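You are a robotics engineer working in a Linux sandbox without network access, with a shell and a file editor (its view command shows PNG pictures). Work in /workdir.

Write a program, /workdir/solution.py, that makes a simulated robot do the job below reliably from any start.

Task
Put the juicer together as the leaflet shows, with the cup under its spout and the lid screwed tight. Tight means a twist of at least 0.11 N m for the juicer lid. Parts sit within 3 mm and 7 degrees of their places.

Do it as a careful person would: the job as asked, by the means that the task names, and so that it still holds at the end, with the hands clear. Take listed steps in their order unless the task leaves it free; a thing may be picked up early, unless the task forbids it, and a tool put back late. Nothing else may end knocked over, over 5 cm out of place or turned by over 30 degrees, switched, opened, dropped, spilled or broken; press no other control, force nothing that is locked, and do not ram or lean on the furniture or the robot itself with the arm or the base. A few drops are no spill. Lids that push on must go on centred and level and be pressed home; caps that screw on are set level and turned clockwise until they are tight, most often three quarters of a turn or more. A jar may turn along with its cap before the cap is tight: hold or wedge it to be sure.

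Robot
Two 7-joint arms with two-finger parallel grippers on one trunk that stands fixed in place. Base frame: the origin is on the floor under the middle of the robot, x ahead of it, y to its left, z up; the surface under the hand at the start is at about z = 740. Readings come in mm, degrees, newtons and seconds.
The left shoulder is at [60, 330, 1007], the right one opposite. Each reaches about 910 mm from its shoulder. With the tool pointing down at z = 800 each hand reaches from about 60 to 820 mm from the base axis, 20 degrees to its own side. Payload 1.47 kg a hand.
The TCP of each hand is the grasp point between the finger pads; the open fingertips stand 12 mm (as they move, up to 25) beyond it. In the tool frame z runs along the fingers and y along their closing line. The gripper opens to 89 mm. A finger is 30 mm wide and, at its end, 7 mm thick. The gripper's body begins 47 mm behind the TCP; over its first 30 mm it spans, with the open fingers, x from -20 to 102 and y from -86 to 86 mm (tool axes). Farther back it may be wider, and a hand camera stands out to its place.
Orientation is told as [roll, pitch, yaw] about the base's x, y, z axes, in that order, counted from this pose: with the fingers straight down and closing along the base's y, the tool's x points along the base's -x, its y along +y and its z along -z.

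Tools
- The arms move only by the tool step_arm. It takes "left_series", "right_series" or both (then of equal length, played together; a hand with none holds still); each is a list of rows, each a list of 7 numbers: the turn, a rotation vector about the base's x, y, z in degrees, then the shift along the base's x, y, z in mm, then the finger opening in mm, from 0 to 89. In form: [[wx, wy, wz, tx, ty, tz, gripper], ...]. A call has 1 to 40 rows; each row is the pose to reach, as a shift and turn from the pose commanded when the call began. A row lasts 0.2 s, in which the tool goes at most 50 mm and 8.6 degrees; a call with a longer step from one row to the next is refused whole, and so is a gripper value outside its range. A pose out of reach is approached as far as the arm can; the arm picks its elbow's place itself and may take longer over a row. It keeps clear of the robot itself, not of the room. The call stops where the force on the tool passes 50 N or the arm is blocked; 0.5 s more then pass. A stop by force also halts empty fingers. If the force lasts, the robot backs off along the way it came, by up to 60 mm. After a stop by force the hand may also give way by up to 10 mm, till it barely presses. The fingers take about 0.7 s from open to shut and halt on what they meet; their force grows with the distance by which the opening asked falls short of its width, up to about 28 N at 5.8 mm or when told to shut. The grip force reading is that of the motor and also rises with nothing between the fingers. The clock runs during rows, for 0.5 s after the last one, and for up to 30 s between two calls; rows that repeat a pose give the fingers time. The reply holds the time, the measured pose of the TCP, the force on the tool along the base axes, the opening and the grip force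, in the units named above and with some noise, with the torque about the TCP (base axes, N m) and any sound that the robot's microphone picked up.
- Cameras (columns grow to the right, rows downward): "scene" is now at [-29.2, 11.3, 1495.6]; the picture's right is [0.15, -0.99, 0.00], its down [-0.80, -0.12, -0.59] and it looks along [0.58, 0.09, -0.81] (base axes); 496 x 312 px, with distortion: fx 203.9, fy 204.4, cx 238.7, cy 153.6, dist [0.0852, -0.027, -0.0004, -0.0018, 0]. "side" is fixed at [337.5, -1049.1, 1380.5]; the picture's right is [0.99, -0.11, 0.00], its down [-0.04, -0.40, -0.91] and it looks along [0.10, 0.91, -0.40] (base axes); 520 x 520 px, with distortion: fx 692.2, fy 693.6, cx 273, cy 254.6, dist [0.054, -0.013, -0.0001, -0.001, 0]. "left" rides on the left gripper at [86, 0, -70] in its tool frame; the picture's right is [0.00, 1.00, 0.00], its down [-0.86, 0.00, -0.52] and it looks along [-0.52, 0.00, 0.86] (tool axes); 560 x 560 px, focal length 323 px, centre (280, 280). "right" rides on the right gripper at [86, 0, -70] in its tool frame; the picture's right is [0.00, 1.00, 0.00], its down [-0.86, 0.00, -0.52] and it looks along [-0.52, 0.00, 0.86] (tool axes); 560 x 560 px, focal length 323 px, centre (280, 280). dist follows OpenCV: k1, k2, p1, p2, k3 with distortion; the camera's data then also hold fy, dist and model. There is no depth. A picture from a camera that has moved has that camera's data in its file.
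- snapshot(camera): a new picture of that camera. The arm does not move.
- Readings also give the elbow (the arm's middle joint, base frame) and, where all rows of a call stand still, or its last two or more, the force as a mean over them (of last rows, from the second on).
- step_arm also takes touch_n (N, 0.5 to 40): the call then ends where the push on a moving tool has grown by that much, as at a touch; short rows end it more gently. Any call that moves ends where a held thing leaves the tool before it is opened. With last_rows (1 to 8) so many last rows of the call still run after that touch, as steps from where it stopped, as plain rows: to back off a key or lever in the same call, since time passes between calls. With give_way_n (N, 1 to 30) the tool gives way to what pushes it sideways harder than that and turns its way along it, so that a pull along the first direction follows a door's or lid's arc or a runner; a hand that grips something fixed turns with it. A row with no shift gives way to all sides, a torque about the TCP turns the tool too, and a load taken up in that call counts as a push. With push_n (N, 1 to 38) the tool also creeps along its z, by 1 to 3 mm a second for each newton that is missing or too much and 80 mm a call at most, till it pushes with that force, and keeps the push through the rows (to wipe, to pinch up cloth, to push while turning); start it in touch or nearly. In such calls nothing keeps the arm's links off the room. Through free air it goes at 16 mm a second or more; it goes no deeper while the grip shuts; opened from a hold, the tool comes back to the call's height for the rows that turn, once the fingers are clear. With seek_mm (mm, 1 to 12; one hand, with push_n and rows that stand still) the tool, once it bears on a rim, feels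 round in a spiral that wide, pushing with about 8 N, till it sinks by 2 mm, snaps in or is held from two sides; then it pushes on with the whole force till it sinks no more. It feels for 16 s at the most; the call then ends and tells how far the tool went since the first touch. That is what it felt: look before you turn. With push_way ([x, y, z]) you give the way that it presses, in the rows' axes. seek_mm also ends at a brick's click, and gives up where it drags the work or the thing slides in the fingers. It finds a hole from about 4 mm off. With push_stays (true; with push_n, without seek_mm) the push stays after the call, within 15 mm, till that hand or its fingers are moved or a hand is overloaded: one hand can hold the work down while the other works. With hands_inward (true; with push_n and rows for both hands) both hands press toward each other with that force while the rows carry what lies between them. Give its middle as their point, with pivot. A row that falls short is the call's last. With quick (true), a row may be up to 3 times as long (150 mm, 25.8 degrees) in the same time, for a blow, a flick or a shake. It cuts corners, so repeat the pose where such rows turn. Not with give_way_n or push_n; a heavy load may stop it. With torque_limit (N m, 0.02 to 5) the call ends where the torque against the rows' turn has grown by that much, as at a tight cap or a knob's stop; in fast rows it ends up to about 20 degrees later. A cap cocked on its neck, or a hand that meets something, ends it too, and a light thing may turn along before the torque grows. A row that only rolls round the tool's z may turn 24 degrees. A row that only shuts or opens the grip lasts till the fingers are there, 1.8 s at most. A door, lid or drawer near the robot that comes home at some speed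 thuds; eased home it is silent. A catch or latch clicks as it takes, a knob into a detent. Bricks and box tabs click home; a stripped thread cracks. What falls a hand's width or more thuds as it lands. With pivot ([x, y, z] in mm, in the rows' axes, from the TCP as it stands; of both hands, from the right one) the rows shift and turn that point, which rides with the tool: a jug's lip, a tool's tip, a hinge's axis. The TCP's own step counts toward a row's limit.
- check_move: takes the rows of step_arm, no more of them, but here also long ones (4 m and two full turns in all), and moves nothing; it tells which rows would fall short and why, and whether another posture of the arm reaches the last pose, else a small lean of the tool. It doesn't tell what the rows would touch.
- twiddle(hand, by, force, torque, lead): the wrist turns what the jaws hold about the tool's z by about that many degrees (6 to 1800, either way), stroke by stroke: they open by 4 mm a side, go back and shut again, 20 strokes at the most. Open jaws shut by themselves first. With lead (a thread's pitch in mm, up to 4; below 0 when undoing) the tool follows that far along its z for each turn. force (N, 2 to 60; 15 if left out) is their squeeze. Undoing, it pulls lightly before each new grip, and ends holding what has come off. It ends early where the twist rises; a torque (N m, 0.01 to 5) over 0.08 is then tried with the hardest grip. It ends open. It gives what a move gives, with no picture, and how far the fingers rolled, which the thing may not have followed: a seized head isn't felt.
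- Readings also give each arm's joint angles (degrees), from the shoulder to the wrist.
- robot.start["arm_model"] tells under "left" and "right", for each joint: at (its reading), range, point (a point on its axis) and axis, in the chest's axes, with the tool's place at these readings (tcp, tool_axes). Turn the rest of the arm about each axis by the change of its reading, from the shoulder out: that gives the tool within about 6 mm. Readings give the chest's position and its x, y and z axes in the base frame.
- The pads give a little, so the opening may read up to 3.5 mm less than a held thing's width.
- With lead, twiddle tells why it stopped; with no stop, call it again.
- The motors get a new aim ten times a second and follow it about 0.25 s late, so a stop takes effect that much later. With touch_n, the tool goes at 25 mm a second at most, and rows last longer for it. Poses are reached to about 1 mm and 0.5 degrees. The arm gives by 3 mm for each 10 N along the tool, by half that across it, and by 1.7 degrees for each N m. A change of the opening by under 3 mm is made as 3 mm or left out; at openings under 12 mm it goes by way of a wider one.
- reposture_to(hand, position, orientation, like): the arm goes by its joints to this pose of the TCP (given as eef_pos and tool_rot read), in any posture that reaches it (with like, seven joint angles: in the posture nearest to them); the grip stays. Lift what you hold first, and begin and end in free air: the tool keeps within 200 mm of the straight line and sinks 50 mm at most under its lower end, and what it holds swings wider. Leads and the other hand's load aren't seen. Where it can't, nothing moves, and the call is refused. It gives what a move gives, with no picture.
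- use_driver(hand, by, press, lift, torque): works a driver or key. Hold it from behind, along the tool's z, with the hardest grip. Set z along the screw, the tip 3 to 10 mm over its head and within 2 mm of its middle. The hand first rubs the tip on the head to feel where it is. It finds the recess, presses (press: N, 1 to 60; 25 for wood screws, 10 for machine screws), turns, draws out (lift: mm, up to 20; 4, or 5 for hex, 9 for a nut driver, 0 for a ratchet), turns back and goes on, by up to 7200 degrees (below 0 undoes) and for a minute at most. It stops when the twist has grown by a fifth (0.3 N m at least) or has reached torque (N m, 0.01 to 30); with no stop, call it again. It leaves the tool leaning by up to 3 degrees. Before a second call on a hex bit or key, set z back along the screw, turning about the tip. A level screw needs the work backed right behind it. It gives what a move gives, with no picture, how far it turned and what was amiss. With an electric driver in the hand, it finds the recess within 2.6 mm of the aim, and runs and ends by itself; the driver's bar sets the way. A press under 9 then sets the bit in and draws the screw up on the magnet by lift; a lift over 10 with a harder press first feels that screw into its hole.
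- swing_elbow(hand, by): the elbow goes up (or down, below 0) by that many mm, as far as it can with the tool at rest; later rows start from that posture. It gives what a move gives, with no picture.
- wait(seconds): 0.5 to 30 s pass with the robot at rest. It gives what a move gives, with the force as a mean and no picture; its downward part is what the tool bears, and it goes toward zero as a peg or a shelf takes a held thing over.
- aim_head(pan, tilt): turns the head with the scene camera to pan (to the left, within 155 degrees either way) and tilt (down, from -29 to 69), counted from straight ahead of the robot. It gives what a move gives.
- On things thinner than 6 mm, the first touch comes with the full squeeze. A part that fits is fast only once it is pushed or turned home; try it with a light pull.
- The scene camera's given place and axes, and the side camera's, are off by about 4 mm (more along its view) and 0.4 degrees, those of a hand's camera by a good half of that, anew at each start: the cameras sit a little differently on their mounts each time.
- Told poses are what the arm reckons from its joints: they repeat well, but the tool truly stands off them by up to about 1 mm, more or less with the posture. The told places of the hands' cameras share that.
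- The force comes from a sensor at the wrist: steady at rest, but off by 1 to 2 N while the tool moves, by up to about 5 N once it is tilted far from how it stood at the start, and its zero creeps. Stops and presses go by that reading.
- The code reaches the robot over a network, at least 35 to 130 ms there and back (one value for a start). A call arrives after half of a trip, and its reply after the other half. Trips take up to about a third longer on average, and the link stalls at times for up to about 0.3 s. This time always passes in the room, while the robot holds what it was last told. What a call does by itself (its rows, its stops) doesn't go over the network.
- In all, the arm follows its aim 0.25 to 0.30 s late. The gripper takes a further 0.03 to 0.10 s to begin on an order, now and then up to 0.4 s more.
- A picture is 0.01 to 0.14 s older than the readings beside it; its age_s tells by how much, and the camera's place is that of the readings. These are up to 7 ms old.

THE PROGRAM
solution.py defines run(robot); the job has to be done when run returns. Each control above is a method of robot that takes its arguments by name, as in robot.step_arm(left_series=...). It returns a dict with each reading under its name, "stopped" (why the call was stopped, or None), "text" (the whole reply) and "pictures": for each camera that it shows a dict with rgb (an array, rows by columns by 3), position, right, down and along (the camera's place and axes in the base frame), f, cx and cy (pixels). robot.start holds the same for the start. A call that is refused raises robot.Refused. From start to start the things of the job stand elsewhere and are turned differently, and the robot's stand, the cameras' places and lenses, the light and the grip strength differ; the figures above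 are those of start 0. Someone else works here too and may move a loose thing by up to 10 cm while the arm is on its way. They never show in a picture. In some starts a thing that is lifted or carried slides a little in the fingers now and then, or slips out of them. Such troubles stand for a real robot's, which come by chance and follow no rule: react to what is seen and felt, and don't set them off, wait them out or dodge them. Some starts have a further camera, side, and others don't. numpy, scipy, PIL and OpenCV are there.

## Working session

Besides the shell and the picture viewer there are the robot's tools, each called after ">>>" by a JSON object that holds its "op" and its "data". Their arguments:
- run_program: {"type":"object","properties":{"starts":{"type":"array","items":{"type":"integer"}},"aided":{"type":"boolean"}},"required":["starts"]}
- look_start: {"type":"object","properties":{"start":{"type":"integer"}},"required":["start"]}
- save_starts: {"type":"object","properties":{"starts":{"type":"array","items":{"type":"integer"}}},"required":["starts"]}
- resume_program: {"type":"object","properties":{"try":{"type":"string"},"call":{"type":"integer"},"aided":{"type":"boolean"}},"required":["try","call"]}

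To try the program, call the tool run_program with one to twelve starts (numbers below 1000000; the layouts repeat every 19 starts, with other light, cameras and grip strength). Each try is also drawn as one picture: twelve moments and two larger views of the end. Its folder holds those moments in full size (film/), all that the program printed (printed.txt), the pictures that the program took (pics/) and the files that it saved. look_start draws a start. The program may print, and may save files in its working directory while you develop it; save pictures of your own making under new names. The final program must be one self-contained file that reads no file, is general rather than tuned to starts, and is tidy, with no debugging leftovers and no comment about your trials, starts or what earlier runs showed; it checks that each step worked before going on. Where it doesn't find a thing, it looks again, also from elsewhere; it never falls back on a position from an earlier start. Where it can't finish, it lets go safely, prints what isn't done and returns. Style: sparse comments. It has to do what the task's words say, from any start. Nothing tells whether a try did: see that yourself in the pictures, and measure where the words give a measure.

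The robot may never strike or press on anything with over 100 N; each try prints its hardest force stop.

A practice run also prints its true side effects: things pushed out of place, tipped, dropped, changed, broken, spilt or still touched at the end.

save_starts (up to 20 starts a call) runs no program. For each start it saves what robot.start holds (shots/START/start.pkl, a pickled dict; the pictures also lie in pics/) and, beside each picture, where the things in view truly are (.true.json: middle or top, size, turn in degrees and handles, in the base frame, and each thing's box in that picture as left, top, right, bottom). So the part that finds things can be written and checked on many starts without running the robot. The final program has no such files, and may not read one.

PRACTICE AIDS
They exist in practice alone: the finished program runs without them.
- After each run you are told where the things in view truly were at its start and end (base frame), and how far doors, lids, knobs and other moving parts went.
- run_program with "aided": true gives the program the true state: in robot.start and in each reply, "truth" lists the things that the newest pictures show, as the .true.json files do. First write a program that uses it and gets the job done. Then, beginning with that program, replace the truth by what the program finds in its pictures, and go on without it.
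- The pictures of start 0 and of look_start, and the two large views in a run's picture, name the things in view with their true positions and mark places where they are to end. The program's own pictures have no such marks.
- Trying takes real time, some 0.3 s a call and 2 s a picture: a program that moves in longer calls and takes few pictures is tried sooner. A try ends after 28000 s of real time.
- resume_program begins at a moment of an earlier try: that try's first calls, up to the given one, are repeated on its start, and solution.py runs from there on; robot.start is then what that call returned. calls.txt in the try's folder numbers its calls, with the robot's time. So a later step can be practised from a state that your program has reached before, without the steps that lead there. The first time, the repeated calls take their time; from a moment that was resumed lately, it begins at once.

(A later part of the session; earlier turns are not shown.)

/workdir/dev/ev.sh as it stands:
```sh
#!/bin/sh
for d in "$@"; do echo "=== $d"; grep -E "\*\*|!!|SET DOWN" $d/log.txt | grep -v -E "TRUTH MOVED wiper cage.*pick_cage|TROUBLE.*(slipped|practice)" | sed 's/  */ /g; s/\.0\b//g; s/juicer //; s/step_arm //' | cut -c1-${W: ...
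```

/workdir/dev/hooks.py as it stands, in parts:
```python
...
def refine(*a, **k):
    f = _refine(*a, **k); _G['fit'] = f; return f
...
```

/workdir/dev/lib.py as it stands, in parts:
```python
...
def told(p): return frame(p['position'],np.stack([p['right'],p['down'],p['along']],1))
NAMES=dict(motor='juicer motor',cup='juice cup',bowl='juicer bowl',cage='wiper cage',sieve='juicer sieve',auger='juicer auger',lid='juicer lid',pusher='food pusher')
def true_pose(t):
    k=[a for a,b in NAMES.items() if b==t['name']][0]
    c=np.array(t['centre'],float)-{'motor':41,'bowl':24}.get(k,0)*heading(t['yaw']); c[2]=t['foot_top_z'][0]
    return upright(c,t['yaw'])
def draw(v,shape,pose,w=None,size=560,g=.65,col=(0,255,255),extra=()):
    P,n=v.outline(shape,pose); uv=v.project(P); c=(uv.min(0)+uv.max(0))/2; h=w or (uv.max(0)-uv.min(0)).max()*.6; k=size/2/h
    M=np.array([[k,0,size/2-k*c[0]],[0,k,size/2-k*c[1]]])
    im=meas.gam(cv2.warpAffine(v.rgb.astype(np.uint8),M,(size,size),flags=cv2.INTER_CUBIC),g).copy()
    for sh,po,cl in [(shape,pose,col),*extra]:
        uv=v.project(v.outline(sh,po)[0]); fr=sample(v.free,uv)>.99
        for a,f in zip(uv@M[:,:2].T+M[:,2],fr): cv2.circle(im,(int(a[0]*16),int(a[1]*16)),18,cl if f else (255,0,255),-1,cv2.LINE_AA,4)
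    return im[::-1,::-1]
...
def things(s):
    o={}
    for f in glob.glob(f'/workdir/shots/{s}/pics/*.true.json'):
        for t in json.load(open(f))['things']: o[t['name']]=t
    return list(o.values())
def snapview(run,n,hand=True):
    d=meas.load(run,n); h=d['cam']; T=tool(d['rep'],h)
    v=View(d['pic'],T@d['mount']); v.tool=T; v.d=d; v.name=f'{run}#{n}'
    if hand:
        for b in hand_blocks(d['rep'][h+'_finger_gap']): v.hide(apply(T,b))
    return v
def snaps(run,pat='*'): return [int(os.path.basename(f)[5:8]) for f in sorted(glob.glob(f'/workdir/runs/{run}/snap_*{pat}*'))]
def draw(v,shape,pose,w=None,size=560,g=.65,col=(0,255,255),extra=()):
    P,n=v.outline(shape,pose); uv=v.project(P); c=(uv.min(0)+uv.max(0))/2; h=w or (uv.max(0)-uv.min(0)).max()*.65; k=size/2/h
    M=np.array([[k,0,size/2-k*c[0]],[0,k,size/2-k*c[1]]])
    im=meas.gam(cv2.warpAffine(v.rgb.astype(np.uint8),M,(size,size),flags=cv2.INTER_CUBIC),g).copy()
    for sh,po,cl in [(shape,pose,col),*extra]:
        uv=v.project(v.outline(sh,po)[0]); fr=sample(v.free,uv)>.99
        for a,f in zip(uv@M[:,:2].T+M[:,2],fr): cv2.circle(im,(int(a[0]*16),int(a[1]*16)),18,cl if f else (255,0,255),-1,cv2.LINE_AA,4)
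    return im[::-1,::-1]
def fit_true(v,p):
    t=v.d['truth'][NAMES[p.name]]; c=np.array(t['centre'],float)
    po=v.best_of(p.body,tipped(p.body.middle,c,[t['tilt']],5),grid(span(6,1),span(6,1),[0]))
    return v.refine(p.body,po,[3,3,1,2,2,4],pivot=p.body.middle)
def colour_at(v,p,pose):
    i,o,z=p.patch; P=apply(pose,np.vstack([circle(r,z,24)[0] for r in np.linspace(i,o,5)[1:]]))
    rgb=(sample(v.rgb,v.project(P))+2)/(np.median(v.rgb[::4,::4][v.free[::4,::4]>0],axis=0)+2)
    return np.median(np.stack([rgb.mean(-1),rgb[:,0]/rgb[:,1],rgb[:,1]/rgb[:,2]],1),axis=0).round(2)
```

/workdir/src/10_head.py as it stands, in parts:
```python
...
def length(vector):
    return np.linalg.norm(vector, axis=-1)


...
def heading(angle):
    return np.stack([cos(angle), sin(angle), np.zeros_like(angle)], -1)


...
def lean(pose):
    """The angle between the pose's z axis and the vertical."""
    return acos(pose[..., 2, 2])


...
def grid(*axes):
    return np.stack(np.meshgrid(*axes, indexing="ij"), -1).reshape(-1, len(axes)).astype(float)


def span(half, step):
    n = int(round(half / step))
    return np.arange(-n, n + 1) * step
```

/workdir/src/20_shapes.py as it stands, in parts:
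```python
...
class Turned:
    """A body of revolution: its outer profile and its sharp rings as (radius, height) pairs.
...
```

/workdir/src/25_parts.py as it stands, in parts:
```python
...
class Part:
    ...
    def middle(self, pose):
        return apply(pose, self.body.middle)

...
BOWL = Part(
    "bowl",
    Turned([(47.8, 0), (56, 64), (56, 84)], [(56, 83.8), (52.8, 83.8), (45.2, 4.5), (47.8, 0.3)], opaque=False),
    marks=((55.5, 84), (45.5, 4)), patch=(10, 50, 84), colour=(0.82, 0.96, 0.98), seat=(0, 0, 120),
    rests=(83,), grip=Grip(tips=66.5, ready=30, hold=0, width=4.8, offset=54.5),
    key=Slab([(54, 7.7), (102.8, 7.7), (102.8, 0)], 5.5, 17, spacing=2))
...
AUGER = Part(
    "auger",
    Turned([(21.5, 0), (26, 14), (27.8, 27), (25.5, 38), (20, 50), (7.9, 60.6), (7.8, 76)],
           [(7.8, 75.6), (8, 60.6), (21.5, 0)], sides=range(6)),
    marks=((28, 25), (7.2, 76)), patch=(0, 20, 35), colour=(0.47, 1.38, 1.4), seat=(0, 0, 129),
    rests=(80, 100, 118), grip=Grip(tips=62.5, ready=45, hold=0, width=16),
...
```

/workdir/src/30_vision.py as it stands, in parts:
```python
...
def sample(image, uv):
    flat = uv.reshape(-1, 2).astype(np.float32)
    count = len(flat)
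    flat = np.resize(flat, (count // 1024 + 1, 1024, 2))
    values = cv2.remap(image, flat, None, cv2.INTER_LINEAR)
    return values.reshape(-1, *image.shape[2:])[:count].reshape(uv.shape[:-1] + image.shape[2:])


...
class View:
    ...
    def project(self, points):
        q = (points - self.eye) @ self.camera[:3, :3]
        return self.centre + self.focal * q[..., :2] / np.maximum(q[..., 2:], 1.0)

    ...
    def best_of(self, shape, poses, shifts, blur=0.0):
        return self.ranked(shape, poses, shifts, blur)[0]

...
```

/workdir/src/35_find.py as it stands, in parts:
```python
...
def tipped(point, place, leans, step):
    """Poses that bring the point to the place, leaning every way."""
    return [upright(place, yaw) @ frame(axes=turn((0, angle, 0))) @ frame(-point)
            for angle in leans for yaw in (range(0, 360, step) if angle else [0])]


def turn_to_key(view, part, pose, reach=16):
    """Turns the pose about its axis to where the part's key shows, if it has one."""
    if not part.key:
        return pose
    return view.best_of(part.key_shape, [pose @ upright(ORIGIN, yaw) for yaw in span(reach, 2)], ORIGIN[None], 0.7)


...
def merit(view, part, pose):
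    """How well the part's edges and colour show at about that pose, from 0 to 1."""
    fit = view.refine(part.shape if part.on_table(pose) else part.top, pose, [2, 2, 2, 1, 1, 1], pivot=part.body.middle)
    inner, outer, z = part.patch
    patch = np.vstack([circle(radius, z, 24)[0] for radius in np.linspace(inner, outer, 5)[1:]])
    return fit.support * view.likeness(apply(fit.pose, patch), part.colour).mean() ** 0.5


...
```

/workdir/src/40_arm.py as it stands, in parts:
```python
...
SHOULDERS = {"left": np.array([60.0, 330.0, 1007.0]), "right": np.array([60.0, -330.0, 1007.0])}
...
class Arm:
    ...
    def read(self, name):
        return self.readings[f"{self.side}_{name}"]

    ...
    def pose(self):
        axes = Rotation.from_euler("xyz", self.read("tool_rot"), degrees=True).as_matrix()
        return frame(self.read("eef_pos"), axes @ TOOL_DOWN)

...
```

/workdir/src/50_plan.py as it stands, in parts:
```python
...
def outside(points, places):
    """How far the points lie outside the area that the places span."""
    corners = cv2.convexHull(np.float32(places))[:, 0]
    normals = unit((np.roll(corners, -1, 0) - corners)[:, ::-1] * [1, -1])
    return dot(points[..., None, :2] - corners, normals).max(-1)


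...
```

```bash
cd /workdir && W=170 dev/ev.sh runs/026_* runs/027_* | grep -v "^=== .*XX"; sed 's/  */ /g; s/\.0\b//g; s/juicer //; s/step_arm //' runs/027_start130/log.txt | cut -c1-220 | sed -n '9,30p'
```

```text
=== runs/026_start114
[137 243s] SET DOWN [500. -20.]
=== runs/026_start115
[31 68s] SET DOWN [400. 40.]
[137 232s] SET DOWN [400. 40.]
=== runs/026_start116
[142 221s] ** CALL the auger slipped out of the fingers at [ 340.1 440. 1061.9]
[143 223s] ** TRUTH MOVED auger [340, 440, 818] -> [635, 390, 769] tilt 80 during recover_auger l [ 340. 440. 1097.]
[158 256s] ** FOUND #31 auger [633. 389. 770.] err [-2.2 -1.2 1. ] lean 79.5/80
[167 281s] !! TROUBLE in pick the fingers met something over the auger #33 sup 0.66/104
[181 316s] ** FOUND #36 auger [634. 389. 770.] err [-1.4 -1.3 1. ] lean 79.2/80
[190 341s] !! TROUBLE in pick the fingers met something over the auger #38 sup 0.69/99
[205 378s] ** FOUND #41 auger [634. 388. 771.] err [-1.2 -1.8 2.4] lean 74.9/80
[218 409s] SET DOWN [540. -80.]
[226 424s] ** TRUTH MOVED auger [540, -81, 783] -> [526, -93, 778] tilt 0 during down_auger l [531. -87. 786.]
[304 573s] ** CALL the pusher slipped out of the fingers at [ 386.7 -250.5 1152.9]
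[305 574s] ** TRUTH MOVED food pusher [387, -249, 826] -> [444, -203, 764] tilt 85 during recover_pusher r [ 386. -250. 1188.]
[312 587s] ** FOUND #60 pusher [ 442. -205. 765.] err [-2. -1.7 1.2] lean 87.6/85
[325 617s] SET DOWN [ 340. -140.]
[333 633s] ** TRUTH MOVED food pusher [338, -140, 790] -> [336, -140, 786] tilt 0 during down_pusher r [ 325. -139. 847.]
=== runs/026_start117
=== runs/026_start118
=== runs/026_start119
[37 82s] SET DOWN [ 580. -240.]
[53 113s] ** TRUTH MOVED juice cup [580, -240, 782] -> [612, -284, 782] tilt 0 during pick_cup l [ 578. -210. 884.]
[77 153s] SET DOWN [ 580. -240.]
[213 359s] ** CALL the auger slipped out of the fingers at [ 496.1 350.3 1062. ]
[214 360s] ** TRUTH MOVED auger [480, 519, 1012] -> [409, 409, 764] tilt 117 during recover_auger l [ 496. 351. 1097.]
[221 375s] ** FOUND #40 auger [409. 408. 764.] err [-0.3 -1. 0.4] lean 117.4/117
[235 409s] SET DOWN [460. 240.]
[245 433s] ** TRUTH MOVED auger [460, 239, 783] -> [484, 257, 778] tilt 0 during down_auger l [471. 250. 781.]
[294 504s] ** CALL the lid slipped out of the fingers at [ 504.5 -154.5 979. ]
[295 505s] ** TRUTH MOVED lid [505, -155, 823] -> [525, -172, 783] tilt 0 during recover_lid l [ 505. -155. 1013.]
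[309 539s] ** FOUND #56 lid [ 525. -172. 783.] err [-0.1 -0.3 0.5] lean 0/0
=== runs/026_start120
=== runs/026_start121
=== runs/026_start122
=== runs/026_start123
[148 247s] ** CALL the auger slipped out of the fingers at [ 399.4 27.8 1062.1]
[149 248s] ** TRUTH MOVED auger [302, 328, 1012] -> [385, 73, 778] tilt 0 during recover_auger l [ 400. 28. 1097.]
[157 269s] ** FOUND #30 auger [385. 73. 778.] err [ 0.2 -0.5 0. ] lean 0/0
=== runs/027_start124
[72 132s] ** CALL the bowl slipped out of the fingers at [ 646.5 269. 1013.5]
[73 134s] ** TRUTH MOVED bowl [654, 360, 963] -> [749, 306, 782] tilt 0 during recover_bowl l [ 646. 269. 1048.]
[87 169s] ** FOUND #16 bowl [733. 324. 782.] err [-0.1 0.6 0. ] lean 0/0 dyaw -0.9
[173 290s] ** CALL the auger slipped out of the fingers at [490.5 358.7 965.2]
[174 291s] ** TRUTH MOVED auger [491, 359, 818] -> [561, 337, 769] tilt 87 during recover_auger l [ 490. 359. 1000.]
[186 319s] ** FOUND #37 auger [560. 338. 769.] err [-1.1 1.5 -0.3] lean 84.2/87
[200 356s] SET DOWN [440. 100.]
[208 374s] ** TRUTH MOVED auger [441, 100, 783] -> [443, 121, 778] tilt 0 during down_auger l [441. 110. 787.]
[249 430s] ** CALL the lid slipped out of the fingers at [407.4 -45.8 977.4]
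[250 432s] ** TRUTH MOVED lid [407, -47, 823] -> [403, -70, 783] tilt 0 during recover_lid l [ 407. -46. 1013.]
[259 449s] ** FOUND #51 lid [400. -72. 783.] err [-2.5 -1.5 0.5] lean 0/0
=== runs/027_start125
[35 88s] ** TRUTH MOVED juice cup [648, -416, 782] -> [742, -430, 782] tilt 0 during pick_cup r [ 643. -407. 857.]
[37 89s] !! TROUBLE in locate the cup is not where it was #7 sup 0.18/161
[51 120s] ** FOUND #10 cup [ 743. -429. 782.] err [0.6 1.5 0.5] lean 0/0
[176 316s] SET DOWN [420. 20.]
=== runs/027_start126
[111 182s] SET DOWN [440. 0.]
=== runs/027_start127
[30 73s] ** TRUTH MOVED juice cup [602, -413, 782] -> [651, -369, 782] tilt 0 during pick_cup r [ 594. -405. 857.]
[32 74s] !! TROUBLE in locate the cup is not where it was #6 sup 0.19/162
[46 101s] ** FOUND #9 cup [ 651. -370. 782.] err [-0.4 -0.5 0.5] lean 0/0
=== runs/027_start128
[86 158s] !! TROUBLE in locate the cage is not where it was #17 sup 0.19/246
[98 183s] ** FOUND #20 cage [425. 309. 768.] err [-1.7 0.1 0. ] lean 0/0
=== runs/027_start129
[86 161s] !! TROUBLE in locate the cage is not where it was #16 sup 0.19/340
[98 184s] ** FOUND #19 cage [325. 49. 768.] err [ 0.1 -0.3 0. ] lean 0/0
=== runs/027_start130
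[35 67s] ** CALL the cup slipped out of the fingers at [552.4 82.6 943.3]
[36 69s] ** TRUTH MOVED juice cup [552, 84, 965] -> [144, 227, 227] tilt 81 during recover_cup r [552. 82. 978.]
[37 70s] ** TRUTH MOVED juice cup [144, 227, 227] -> [-160, 703, 34] tilt 90 during recover_cup r [ 552. 82. 1013.]
[38 71s] ** TRUTH MOVED juice cup [-160, 703, 34] -> [-266, 681, 29] tilt 90 during search_cup r [ 553. 83. 1053.]
[39 74s] ** TRUTH MOVED juice cup [-266, 681, 29] -> [-404, 658, 29] tilt 90 during search_cup r [ 485. 49. 1130.]
[97 247s] ** FOUND #21 cup False 
=== runs/027_start131
[200 347s] SET DOWN [420. 40.]
=== runs/027_start132
[25 62s] ** TRUTH MOVED juice cup [601, -235, 782] -> [557, -269, 782] tilt 0 during pick_cup r [ 600. -233. 855.]
[27 63s] !! TROUBLE in locate the cup is not where it was #5 sup 0.20/162
[40 86s] ** FOUND #8 cup [ 556. -268. 782.] err [-1.2 1.4 0.5] lean 0/0
[14 34s] survey #3 lid [ 343. -168. 783.] err [2.1 0. 0.5] lean 0/0
[14 34s] survey #3 pusher [333. -22. 786.] err [ 0.9 -0.8 0. ] lean 0/0
[14 34s] PICK cup right yaw -80 tilt 0 beta 0 room 455 j [ 23. 9. 0. 132. -0. 39. -77.]
[17 44s] reposture_to r [ 474.9 -157.7 1120.1] F [-0.1, -0.1, 0] j [ 18. -5. 4. 97. 0. 87. -78.] []
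[20 48s] locate #4 sup 0.56/160 err [ 0.3 -0.8 0.5] lean 0/0
[23 50s] locate #5 sup 0.64/160 err [ 0.7 -1.3 0.5] lean 0/0
[29 58s] hold #6 sup 0.76/112 in hand [ 0.5 0. 83.9] gap 56.1 err [ 0.3 -0.9 0.2] lean 0.1/0 j [ 18. 4. 5. 130. -0. 46. -78.]
[33 63s] hold #7 sup 0.75/112 in hand [ 0.9 0.2 83.6] gap 56.1 err [ 0.3 -0.3 0.7] lean 0.3/0 j [ 36. 37. 8. 58. -5. 84. -59.]
[33 63s] stack #7 sup 0.97/66 err [ 0.5 -1.2 0.9] lean 0/0 dyaw 0
[35 67s] ** CALL the cup slipped out of the fingers at [552.4 82.6 943.3]
[35 67s] !! TROUBLE in insert the cup slipped out of the fingers #7 sup 0.97/66
[35 67s] RECOVER cup None [552.4 82.6 943.3]
[36 69s] ** TRUTH MOVED juice cup [552, 84, 965] -> [144, 227, 227] tilt 81 during recover_cup r [552. 82. 978.]
[37 70s] ** TRUTH MOVED juice cup [144, 227, 227] -> [-160, 703, 34] tilt 90 during recover_cup r [ 552. 82. 1013.]
[37 70s] r [ 552.4 82.3 1012.9] F [0.3, 0.2, -0.9] j [ 35. 38. 8. 57. -5. 86. -59.] ['heard: thud, thud']
[38 71s] ** TRUTH MOVED juice cup [-160, 703, 34] -> [-266, 681, 29] tilt 90 during search_cup r [ 553. 83. 1053.]
[39 74s] ** TRUTH MOVED juice cup [-266, 681, 29] -> [-404, 658, 29] tilt 90 during search_cup r [ 485. 49. 1130.]
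[40 75s] reposture_to r [ 485.4 49. 1130.2] F [0.2, -0.3, -0.3] j [ 40. 23. 2. 59. -1. 98. -138.] []
[42 76s] sorted #8 ['cup 0.15 [740. -69. 769.] 97']
[44 86s] reposture_to r [ 319.9 -480. 1129.9] F [-0.2, -0.3, -0.3] j [ -30. -33. 0. 120. 0. 93. -110.] []
[46 91s] reposture_to l [ 578.2 99. 1139.3] F [-0.1, 0.3, 0.2] j [ 24. 24. 0. 57. 0. 100. 54.] []
[48 92s] sorted #9 ['cup 0.19 [740. -69. 769.] 97']
```

```bash
cd /workdir && sed 's/  */ /g; s/\.0\b//g; s/juicer //; s/step_arm //' runs/026_start116/log.txt | cut -c1-250 | awk '/FOUND #31/,/SET DOWN/'; cat runs/026_start116/calls.txt | sed -n '160,170p' | cut -c1-200
```

```text
[158 256s] ** FOUND #31 auger [633. 389. 770.] err [-2.2 -1.2 1. ] lean 79.5/80
[158 256s] PICK auger left yaw 169 tilt 9 beta 70 room 322 j [ -5. 39. 0. 92. -3. 58. -14.]
[162 275s] locate #32 sup 0.80/105 err [-1.8 0.2 0.7] lean 80.3/80
[165 278s] locate #33 sup 0.66/104 err [-1.9 0.1 0.7] lean 80.3/80
[167 281s] l [633.3 390. 807.7] F [-0.2, -0.2, 0] j [ 2. 38. -9. 89. 4. 63. -18.] ["stopped in row 2 (left hand): the force on the tool changed by as much as was asked; the commanded pose now lies on the row's line, as far along as the tool got"]
[167 281s] !! TROUBLE in pick the fingers met something over the auger #33 sup 0.66/104
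[167 281s] RECOVER auger None [633.3 390. 807.7]
[173 290s] sorted #34 ['auger 0.24 [634. 388. 769.] 75']
[176 304s] reposture_to l [ 622.9 418.4 1129.8] F [-0.4, 0.4, -0.2] j [-8. 23. -1. 59. 0. 98. 81.] []
[178 305s] sorted #35 ['auger 0.45 [634. 388. 769.] 75']
[181 316s] sorted #36 ['auger 0.74 [634. 389. 765.] 79']
[181 316s] ** FOUND #36 auger [634. 389. 770.] err [-1.4 -1.3 1. ] lean 79.2/80
[181 316s] PICK auger left yaw 170 tilt 9 beta 70 room 325 j [ -5. 39. 0. 92. -3. 58. -13.]
[185 335s] locate #37 sup 0.82/107 err [-2.5 0.1 0.5] lean 80.8/80
[188 338s] locate #38 sup 0.69/99 err [-0.3 -0.5 1.2] lean 78.6/80
[190 341s] l [631. 389. 792.6] F [-0.3, 0.2, 0] j [-14. 38. 11. 92. -11. 59. -8.] ["stopped in row 5 (left hand): the force on the tool changed by as much as was asked; the commanded pose now lies on the row's line, as far along as the tool got"]
[190 341s] !! TROUBLE in pick the fingers met something over the auger #38 sup 0.69/99
[190 341s] RECOVER auger None [631. 389. 792.6]
[195 351s] reposture_to l [ 629.3 359.3 1129.6] F [-0.1, 0.2, 0.1] j [ -4. 23. 1. 60. -0. 97. -93.] []
[197 352s] sorted #39 ['auger 0.23 [634. 388. 769.] 75']
[200 366s] reposture_to l [ 623. 417.9 1129.7] F [-0.1, 0.2, 0.3] j [-8. 24. -2. 59. 1. 98. 81.] []
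[202 367s] sorted #40 ['auger 0.43 [634. 388. 769.] 75']
[205 378s] sorted #41 ['auger 0.70 [634. 388. 769.] 75']
[205 378s] ** FOUND #41 auger [634. 388. 771.] err [-1.2 -1.8 2.4] lean 74.9/80
[205 378s] PICK auger left yaw 169 tilt 5 beta 70 room 353 j [ -6. 36. 0. 98. -2. 51. -16.]
[209 396s] locate #42 sup 0.79/104 err [-1.9 0. 0.7] lean 80.3/80
[212 400s] locate #43 sup 0.65/107 err [-0.3 -0.6 1.3] lean 78.5/80
[218 409s] hold #44 sup 0.73/84 in hand [-30.8 -0.4 22.3] gap 55.6 err [-0.2 0.4 -0.1] lean 79.9/80 j [-14. 36. 11. 91. -9. 63. -10.]
[218 409s] SET DOWN [540. -80.]
160 274.0 s step_arm
161 275.0 s wait
162 275.1 s snapshot
163 277.2 s step_arm
164 278.3 s wait
165 278.4 s snapshot
166 279.8 s step_arm
167 280.9 s step_arm
168 282.5 s step_arm
169 283.5 s step_arm
170 285.6 s step_arm
```

```bash
cd /workdir && W=170 dev/ev.sh runs/025_start2 runs/025_start12 runs/025_start9 runs/025_start0 | cut -c1-170 | awk '/===/{n=0} {n++; if (n<22) print}'; ls runs/025_start2 runs/025_start12 | grep -E "auger" | head -40 | tr '\n' ' '
```

```text
=== runs/025_start2
[26 75s] ** TRUTH MOVED juice cup [630, -156, 782] -> [647, -194, 782] tilt 0 during pick_cup r [ 614. -148. 886.]
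[27 76s] ** TRUTH MOVED juice cup [647, -194, 782] -> [658, -217, 782] tilt 0 during wait pick_cup r [ 615. -148. 886.]
[28 76s] !! TROUBLE in locate the cup is not where it was #5 sup 0.18/163
[43 110s] ** FOUND #8 cup [ 656. -217. 782.] err [-1.9 -0.2 0.5] lean 0/0
[89 182s] ** INJECTED drop of bowl at [ 407.3 187.5 1012.1]
[90 183s] ** TRUTH MOVED bowl [448, 235, 963] -> [455, 243, 782] tilt 0 during pick_bowl l [ 368. 123. 1013.]
[105 223s] ** FOUND #20 bowl [432. 245. 782.] err [ 0.8 -0.9 0. ] lean 0/0 dyaw 0.2
[196 359s] ** INJECTED drop of auger at [ 333.2 101. 1060.6]
[197 360s] ** TRUTH MOVED auger [333, 101, 1011] -> [371, 113, 925] tilt 64 during insert_auger l [ 333. 101. 1061.]
[211 400s] ** FOUND #42 auger [364. 111. 925.] err [-6.9 -2. -0.5] lean 15.5/64
=== runs/025_start12
[36 82s] ** INJECTED drop of cup at [595. 2.2 985.2]
[37 83s] ** TRUTH MOVED juice cup [594, 1, 943] -> [594, 1, 800] tilt 0 during pick_cup l [664. 8. 985.]
[51 122s] ** FOUND #11 cup [596. 2. 797.] err [ 1.6 1. -2.2] lean 0.6/0
[100 198s] ** INJECTED drop of bowl at [ 546.5 132.9 1011.6]
[101 200s] ** TRUTH MOVED bowl [597, 126, 963] -> [510, 200, 782] tilt 0 during insert_bowl l [ 547. 132. 1012.]
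[133 316s] ** FOUND #28 bowl [505. 222. 782.] err [ 1.8 -0.8 0. ] lean 0/0 dyaw -0.4
[201 427s] SET DOWN [440. 0.]
[257 515s] ** INJECTED drop of auger at [ 597.3 100.6 1061.9]
[258 517s] ** TRUTH MOVED auger [597, 99, 1012] -> [617, 115, 924] tilt 64 during insert_auger l [ 597. 100. 1062.]
[295 648s] ** FOUND #58 auger [615. 114. 932.] err [-1.8 -0.6 7.6] lean 56.5/64
[323 722s] !! TROUBLE in pick the fingers met something over the auger #64 sup 0.50/82
[407 1088s] ** FOUND #84 auger [589. 97. 961.] err [-26.9 -18.6 36.8] lean 46.6/64
=== runs/025_start9
[36 75s] ** INJECTED drop of cup at [555.8 -97.1 985.1]
[37 76s] ** TRUTH MOVED juice cup [556, -97, 943] -> [546, -95, 794] tilt 0 during insert_cup r [556. -97. 985.]
[52 113s] ** FOUND #10 cup [546. -98. 795.] err [-0. -2.7 0.9] lean 0.6/0
[100 192s] ** INJECTED drop of bowl at [ 448.6 62.6 1012.3]
[101 194s] ** TRUTH MOVED bowl [509, 50, 963] -> [456, 72, 782] tilt 0 during pick_bowl l [ 442. -11. 1012.]
[115 232s] ** FOUND #22 bowl [433. 66. 782.] err [-0.2 -0. 0. ] lean 0/0 dyaw -2
[130 264s] ** CALL the bowl slipped out of the fingers at [ 409.5 114.9 1013.6]
[131 266s] ** TRUTH MOVED bowl [455, 74, 821] -> [570, 35, 784] tilt 83 during recover_bowl l [ 409. 115. 1049.]
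[159 336s] ** FOUND #33 bowl [569. 25. 794.] err [-3.1 14.1 10.1] lean 80.3/83 dyaw 4.2
[159 336s] !! TROUBLE in attempt no hand can bring the bowl #33 sup 0.00/0
[177 384s] ** FOUND #37 bowl [569. 27. 793.] err [-3.5 15.6 9.3] lean 81.7/83 dyaw 4.5
[177 384s] !! TROUBLE in attempt no hand can bring the bowl #37 sup 0.00/0
[222 508s] ** FOUND #48 bowl [570. 25. 793.] err [-2.1 14.3 8.9] lean 82.3/83 dyaw 3.5
[222 508s] !! TROUBLE in attempt no hand can bring the bowl #48 sup 0.11/253
[270 648s] ** FOUND #60 bowl [568. 37. 793.] err [-4.1 25.6 8.9] lean 83.4/83 dyaw 3.5
[270 648s] !! TROUBLE in attempt no hand can bring the bowl #60 sup 0.43/359
[283 686s] ** FOUND #63 bowl [574. 14. 793.] err [1.6 3.1 9.1] lean 83.4/83 dyaw -0.3
[283 686s] !! TROUBLE in attempt no hand can bring the bowl #63 sup 0.55/348
[295 728s] ** FOUND #66 bowl [575. 14. 793.] err [2.2 3.1 8.9] lean 82.4/83 dyaw -0.9
[295 728s] !! TROUBLE in attempt no hand can bring the bowl #66 sup 0.28/359
=== runs/025_start0
[62 145s] ** INJECTED drop of cup at [628.9 169.1 984.6]
[63 146s] ** TRUTH MOVED juice cup [627, 168, 940] -> [610, 264, 775] tilt 100 during insert_cup l [629. 169. 985.]
[79 187s] ** FOUND #16 cup [609. 265. 776.] err [-0.9 0.7 0.9] lean 100.8/100
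[92 223s] SET DOWN [500. -60.]
[100 242s] ** TRUTH MOVED juice cup [499, -61, 769] -> [497, -58, 769] tilt 90 during down_cup l [495. -63. 780.]
[118 285s] SET DOWN [560. -60.]
[127 303s] ** TRUTH MOVED juice cup [560, -59, 787] -> [551, -53, 782] tilt 0 during down_cup r [553. -53. 792.]
[164 378s] !! NOT SEATED #30 sup 0.92/161 [ 4.8 -0.8 2.9] err [1.8 0.1 2.4] lean 1.6/0 TRUE [ 0.4 -0.9] [752, 837]
[212 440s] ** INJECTED drop of bowl at [ 574.7 97.1 1013.3]
[213 442s] ** TRUTH MOVED bowl [550, 126, 964] -> [586, 38, 796] tilt 41 during insert_bowl l [ 575. 97. 1013.]
[297 730s] ** FOUND #60 bowl False 
snap_048_pick_auger.pkl snap_049_pick_auger.pkl snap_050_pick_auger.pkl snap_051_insert_auger.pkl snap_052_search_auger.pkl snap_053_search_auger.pkl snap_054_search_auger.pkl snap_055_search_auger.pkl snap_056_search_auger.pkl snap_057_search_auger.pkl snap_058_search_auger.pkl snap_059_pick_auger.pkl snap_060_pick_auger.pkl snap_061_pick_auger.pkl snap_062_pick_auger.pkl snap_063_pick_auger.pkl snap_064_pick_auger.pkl snap_065_search_auger.pkl snap_066_search_auger.pkl snap_067_search_auger.pkl snap_068_search_auger.pkl snap_069_search_auger.pkl snap_070_search_auger.pkl snap_071_search_auger.pkl snap_072_search_auger.pkl snap_073_search_auger.pkl snap_074_search_auger.pkl snap_075_search_auger.pkl snap_076_search_auger.pkl snap_077_search_auger.pkl snap_078_search_auger.pkl snap_079_search_auger.pkl snap_080_search_auger.pkl snap_081_search_auger.pkl snap_082_search_auger.pkl snap_083_search_auger.pkl snap_084_search_auger.pkl snap_085_pick_auger.pkl snap_086_pick_auger.pkl snap_087_pick_auger.pkl 
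```

```bash
cd /workdir && cat > /tmp/v1.py <<'E'
exec(open('/workdir/dev/lib.py').read())
rows=[]
for run,part,ns in (('025_start2',AUGER,[40,42,43,44]),('025_start12',AUGER,[52,58,60,64]),('025_start9',BOWL,[31,33,37,63])):
    row=[]
    for n in ns:
        v=snapview(run,n); f=fit_true(v,part)
        c=np.array(v.d['truth'][NAMES[part.name]]['centre'],float)
        print(run,n,round(f.support,2),f.count,part.middle(f.pose).round(1),f.pose[:3,2].round(2),c, v.d['truth'][NAMES[part.name]]['size'])
        row.append(draw(v,part.body,f.pose,w=1.0*v.focal*75/length(v.eye-c),size=380))
    rows.append(np.hstack(row))
cv2.imwrite('/tmp/a.png',np.vstack(rows)[...,::-1])
E
python /tmp/v1.py
```

```text
025_start2 40 0.65 86 [369.7 113.  924.9] [0.86 0.28 0.43] [371. 113. 925.] [57.0, 57.0, 76.0]
025_start2 42 0.7 105 [371.1 113.  924.8] [0.82 0.37 0.45] [371. 113. 925.] [57.0, 57.0, 76.0]
025_start2 43 0.72 107 [370.7 112.7 925.6] [0.82 0.37 0.44] [371. 113. 925.] [57.0, 57.0, 76.0]
025_start2 44 0.71 105 [370.7 113.  924.9] [0.81 0.38 0.44] [371. 113. 925.] [57.0, 57.0, 76.0]
025_start12 52 0.58 102 [617.5 115.2 924.3] [0.7  0.57 0.43] [617. 115. 924.] [57.0, 57.0, 76.0]
025_start12 58 0.48 84 [613.7 115.7 923.3] [0.39 0.82 0.42] [617. 115. 924.] [57.0, 57.0, 76.0]
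025_start12 60 0.57 96 [618.1 116.4 924.8] [0.7  0.58 0.41] [617. 115. 924.] [57.0, 57.0, 76.0]
025_start12 64 0.45 102 [619.2 113.9 924.2] [0.64 0.64 0.42] [617. 115. 924.] [57.0, 57.0, 76.0]
025_start9 31 0.0 0 [564.  29. 784.] [0.99 0.   0.12] [570.  35. 784.] [160.0, 112.0, 84.0]
025_start9 33 0.45 305 [566.5  43.2 783.7] [0.98 0.18 0.11] [570.  35. 784.] [160.0, 112.0, 84.0]
025_start9 37 0.45 305 [576.8  28.9 784.1] [0.99 0.08 0.11] [570.  35. 784.] [160.0, 112.0, 84.0]
025_start9 63 0.45 305 [570.9  38.3 784. ] [0.98 0.13 0.15] [570.  35. 784.] [160.0, 112.0, 84.0]
```

View /tmp/a.png

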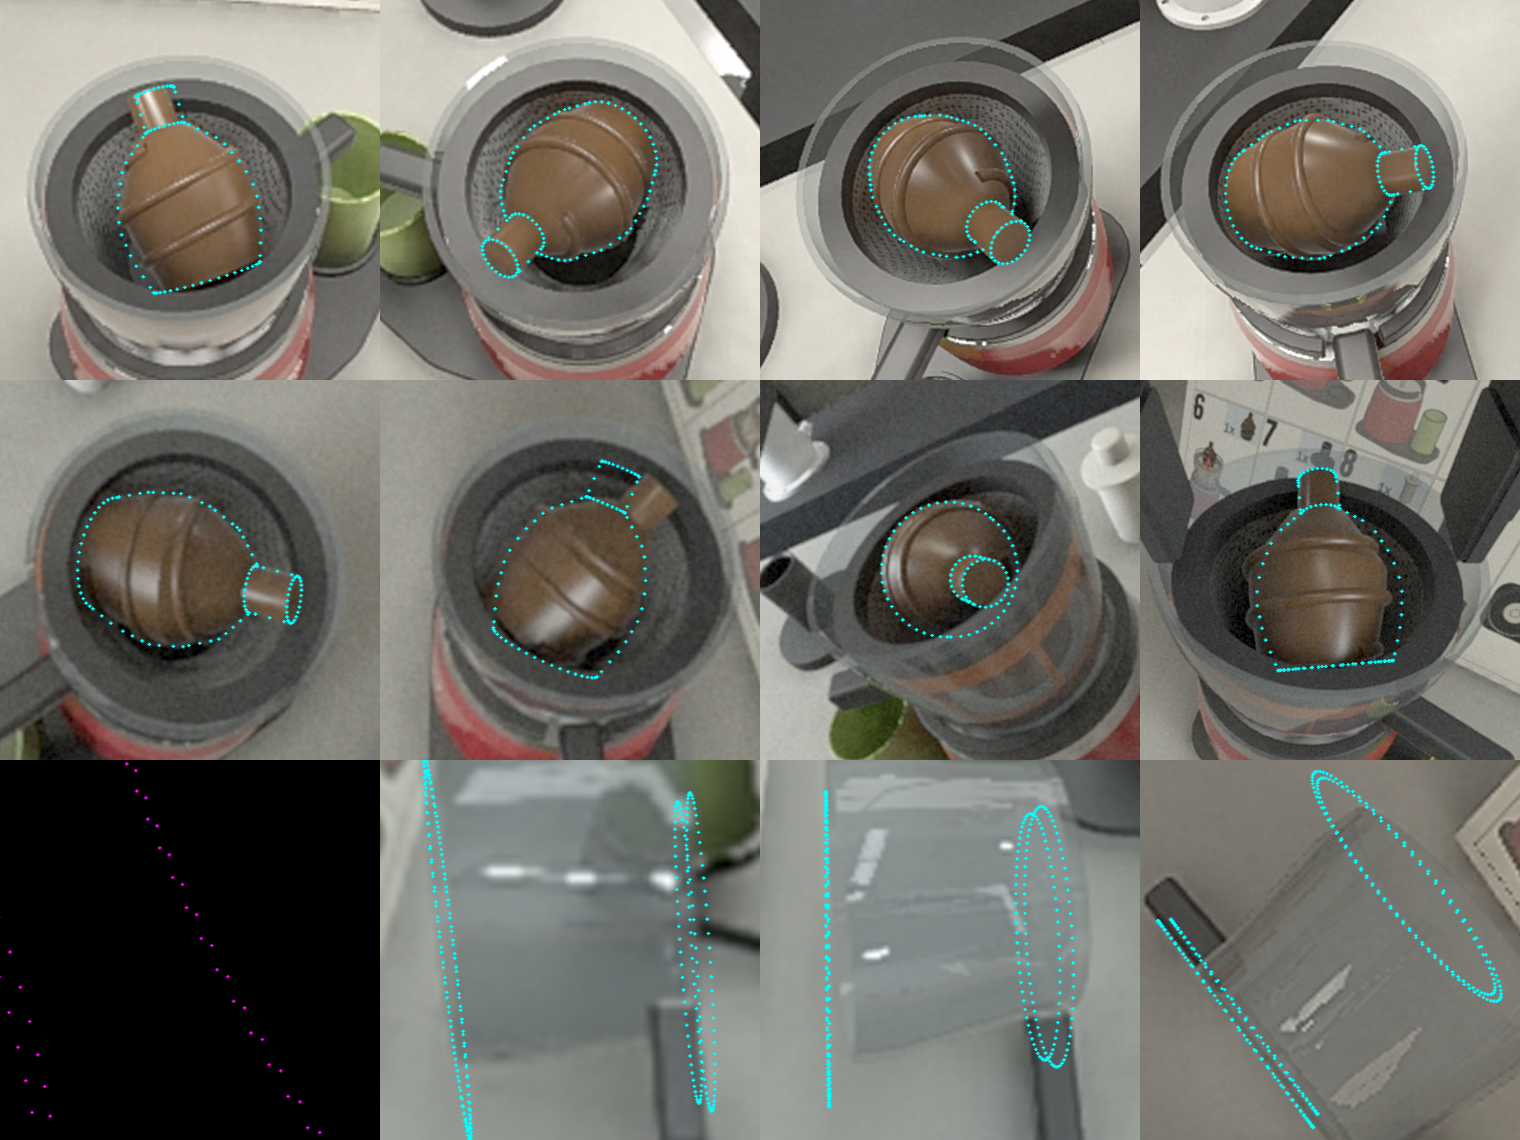

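```bash
cd /workdir && rm -rf /tmp/src_027 && cp -r src /tmp/src_027 && cat > /tmp/v2.py <<'E'
exec(open('/workdir/dev/lib.py').read())
B2=replace(BOWL,body=Turned([(47.8, 0), (56, 64), (56, 84)], [(56, 83.8), (52.8, 83.8), (45.2, 4.5), (47.8, 0.3)], sides=(0,1), opaque=False))
import collections
res=collections.defaultdict(list)
for run in [os.path.basename(r) for r in sorted(glob.glob('/workdir/runs/026_*'))]:
    for tag in ('pick_bowl','check_bowl'):
        for n in snaps(run,tag)[:2]:
            v=snapview(run,n); t=v.d['truth'].get('juicer bowl')
            if t is None or v.d['load']: continue
            T=true_pose(t)
            for k,p in (('old',BOWL),('new',B2)):
                f=v.refine(p.shape,T,[3,3,1,0,0,3] if tag=='pick_bowl' else [2,2,3,2,2,2])
                res[tag,k].append([f.support,*(f.pose-T)[:3,3],lean(f.pose)])
for k,r in res.items(): print(k,len(r),np.mean(r,0).round(2),np.std(r,0).round(2),np.min(r,0)[0].round(2))
rows=[]
for n in snaps('025_start9','search_bowl')[:40]:
    v=snapview('025_start9',n)
    if v.d['truth']['juicer bowl']['tilt']<50: continue
    c=np.array([574,14,793.])
    if sample(v.free,v.project(c[None]))[0]<1: continue
    po=v.best_of(B2.body,tipped(B2.body.middle,c,[83],5),grid(span(6,1),span(6,1),[0]))
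    f=v.refine(B2.body,po,[3,3,1,2,2,4],pivot=B2.body.middle); pose=turn_to_key(v,B2,f.pose,180)
    print(n,round(f.support,2),f.count,B2.middle(f.pose).round(1),f.pose[:3,2].round(2),pose[:3,0].round(2),round(merit(v,B2,pose),2),colour_at(v,B2,pose))
    rows.append(draw(v,B2.shape,pose,size=380))
    if len(rows)==8: break
cv2.imwrite('/tmp/a.png',np.vstack([np.hstack(rows[:4]),np.hstack(rows[4:8])])[...,::-1])
E
python /tmp/v2.py
```

```text
('pick_bowl', 'old') 20 [ 0.57 -0.37 -0.08 -0.27  0.  ] [0.07 0.4  0.43 0.64 0.  ] 0.41
('pick_bowl', 'new') 20 [ 0.59 -0.45 -0.01 -0.42  0.  ] [0.06 0.43 0.35 0.62 0.  ] 0.46
('check_bowl', 'old') 10 [ 0.67 -1.11 -0.38 -0.51  0.81] [0.06 0.88 1.1  0.43 0.27] 0.57
('check_bowl', 'new') 10 [ 0.68 -1.15 -0.38 -0.62  0.84] [0.05 0.97 1.15 0.51 0.23] 0.61
26 0.62 347 [573.6  13.2 792.6] [0.98 0.16 0.12] [-0.17  0.98  0.14] 0.6 [0.94 0.96 0.98]
27 0.61 347 [573.3  12.4 793. ] [0.98 0.15 0.13] [-0.07  0.88 -0.46] 0.59 [0.96 0.95 0.96]
29 0.62 347 [569.1  17.5 792.9] [0.98 0.15 0.15] [-0.13  0.98 -0.14] 0.53 [0.83 0.99 1.01]
33 0.6 347 [571.5  16.  792.6] [0.97 0.18 0.17] [-0.12  0.93 -0.34] 0.59 [0.9  0.98 1.  ]
34 0.68 347 [571.3  14.1 793. ] [0.97 0.18 0.15] [-0.12  0.93 -0.34] 0.65 [0.92 0.98 0.99]
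36 0.63 347 [572.3  11.7 793.6] [0.98 0.16 0.12] [-0.09  0.9  -0.44] 0.67 [0.86 0.96 0.97]
37 0.53 347 [573.   12.7 792.1] [0.98 0.16 0.12] [-0.12  0.95 -0.27] 0.52 [0.87 0.99 0.97]
38 0.54 347 [572.8  13.  791.9] [0.98 0.15 0.12] [-0.11  0.96 -0.27] 0.55 [0.87 0.98 0.97]
```

View /tmp/a.png

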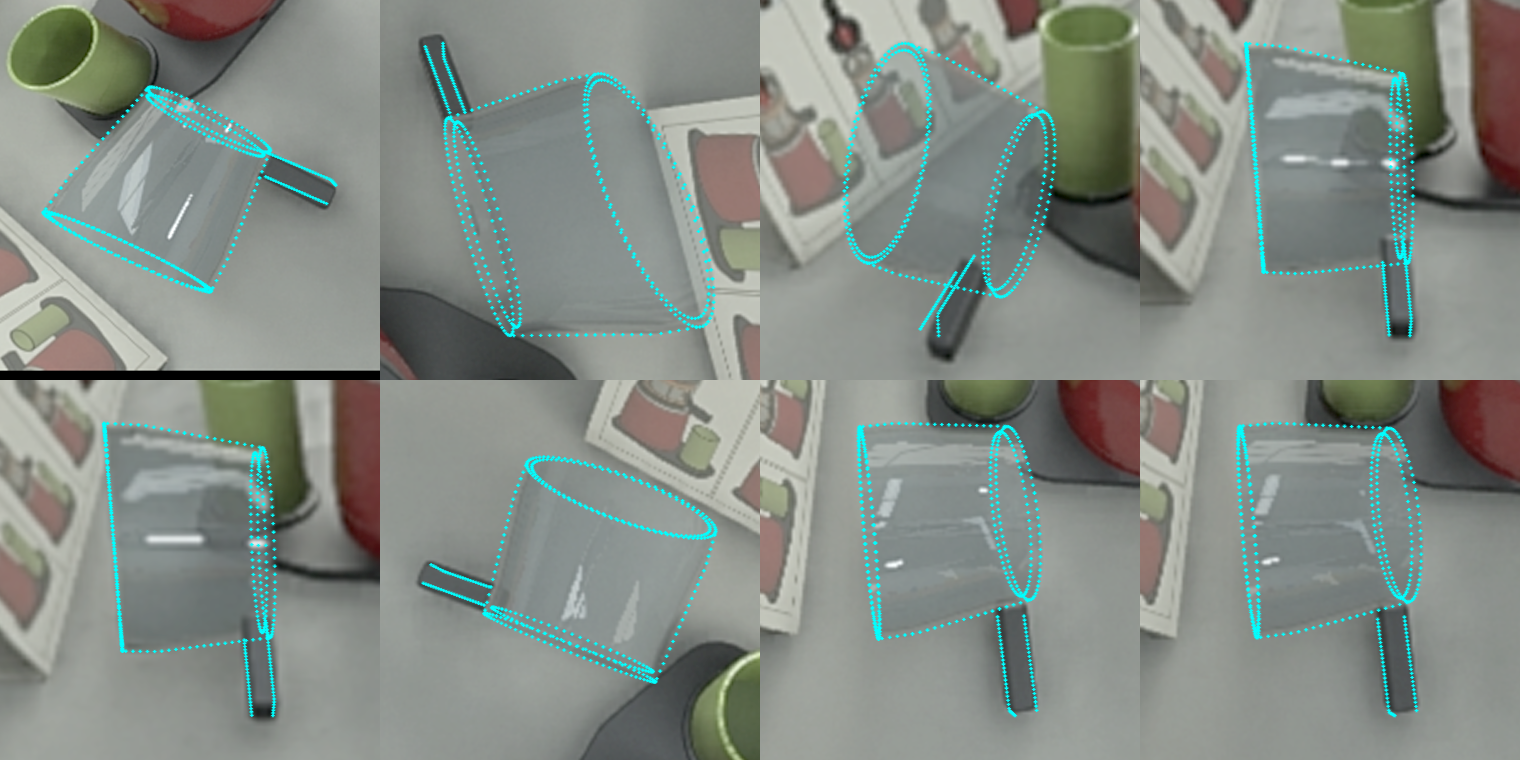

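```bash
cd /workdir && cat dev/plans.py; cat /tmp/t2.py; python - <<'E'
exec(open('/workdir/dev/lib.py').read())
for s in range(19):
    T={t['name']:t for k in (s,s+19,s+38) for t in things(k)}
    pl=[true_pose(T[n])[:2,3] for n in NAMES.values() if n in T]
    l=T.get('juicer leaflet')
    if l:
        c=np.array(l['centre'],float); u=heading(l['yaw']); w=heading(l['yaw']+90)
        P=np.array([c+a*l['size'][0]/2*u+b*l['size'][1]/2*w for a in np.linspace(-1,1,9) for b in (-1,1)])
        print(s,l['centre'],l['size'],l['yaw'],'outside by',outside(P,pl+[s[:2] for s in SHOULDERS.values()]).min().round())
E
```

```text
exec(open('/workdir/dev/lib.py').read())
for s in range(int(sys.argv[1]),19,2):
    th={k:true_pose(t) for k,b in NAMES.items() for t in things(s) if t['name']==b}
    j=Job.__new__(Job); j.where={PART[k]:q for k,q in th.items()}; j.placed=[]; j.places=[q[:2,3] for q in th.values()]; out=[]
    for p in STEPS:
        room=j.room(p); pl=plan_transfer(p,p.grip,j.where[p],j.seat(p),room); r=''
        if not pl: pl=plan_relay(p,j.where[p],j.seat(p),room); r='*'
        out.append(f'{p.name[:2]} {r}{pl.side[0]}{pl.cost:.0f}' if pl else p.name+' NONE'); j.placed.append(p)
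    print(s,*out,sep='  ')
exec(open('/workdir/dev/lib.py').read())
import time
rng=np.random.default_rng(int(sys.argv[1]))
for p,L in [(CUP,90),(PUSHER,85),(AUGER,118),(AUGER,80),(SIEVE,69),(LID,116),(BOWL,83),(CAGE,81)][int(sys.argv[1])::2]:
  out=[];t=time.time()
  for s in range(12):
    th={k:true_pose(t) for k,b in NAMES.items() for t in things(s) if t['name']==b}
    j=Job.__new__(Job); j.where={PART[k]:q for k,q in th.items()}; j.placed=list(STEPS[:STEPS.index(p)]); j.places=[q[:2,3] for q in th.values()]
    room=j.room(p)
    while 1:
        c=j.where[p][:3,3]+rng.uniform(0,1)*(j.seat(p)-j.where[p])[:3,3]+rng.normal(0,50,3)
        src=p.resting(tipped(p.body.middle,c,[L],10)[rng.integers(36)])@upright(ORIGIN,rng.uniform(0,360))
        if room.beside(apply(src,p.body.cloud)).min()>3 and c[0]>230: break
    pl=plan_relay(p,src,j.seat(p),room)
    out.append(f"{pl.side[0]}{pl.cost:.0f}:{180-lean(src@pl.hold.tool):.0f}/{180-lean(pl.hold.at(pl.goal)):.0f}" if pl else f'NONE({room.beside(apply(src,p.body.cloud)).min():.0f})')
  print(p.name,L,*out,f'{(time.time()-t)/12:.1f}s',flush=True)
2 [731.0, 167.0, 873.0] [420.0, 193.0, 265.0] -95.0 outside by 31.0
3 [803.0, 160.0, 873.0] [420.0, 193.0, 265.0] -96.0 outside by 56.0
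7 [765.0, -1.0, 873.0] [420.0, 193.0, 265.0] -89.0 outside by 25.0
9 [751.0, -147.0, 873.0] [420.0, 193.0, 265.0] -91.0 outside by 90.0
15 [779.0, -24.0, 873.0] [420.0, 193.0, 265.0] -80.0 outside by 129.0
18 [737.0, 158.0, 873.0] [420.0, 193.0, 265.0] -93.0 outside by 58.0
```

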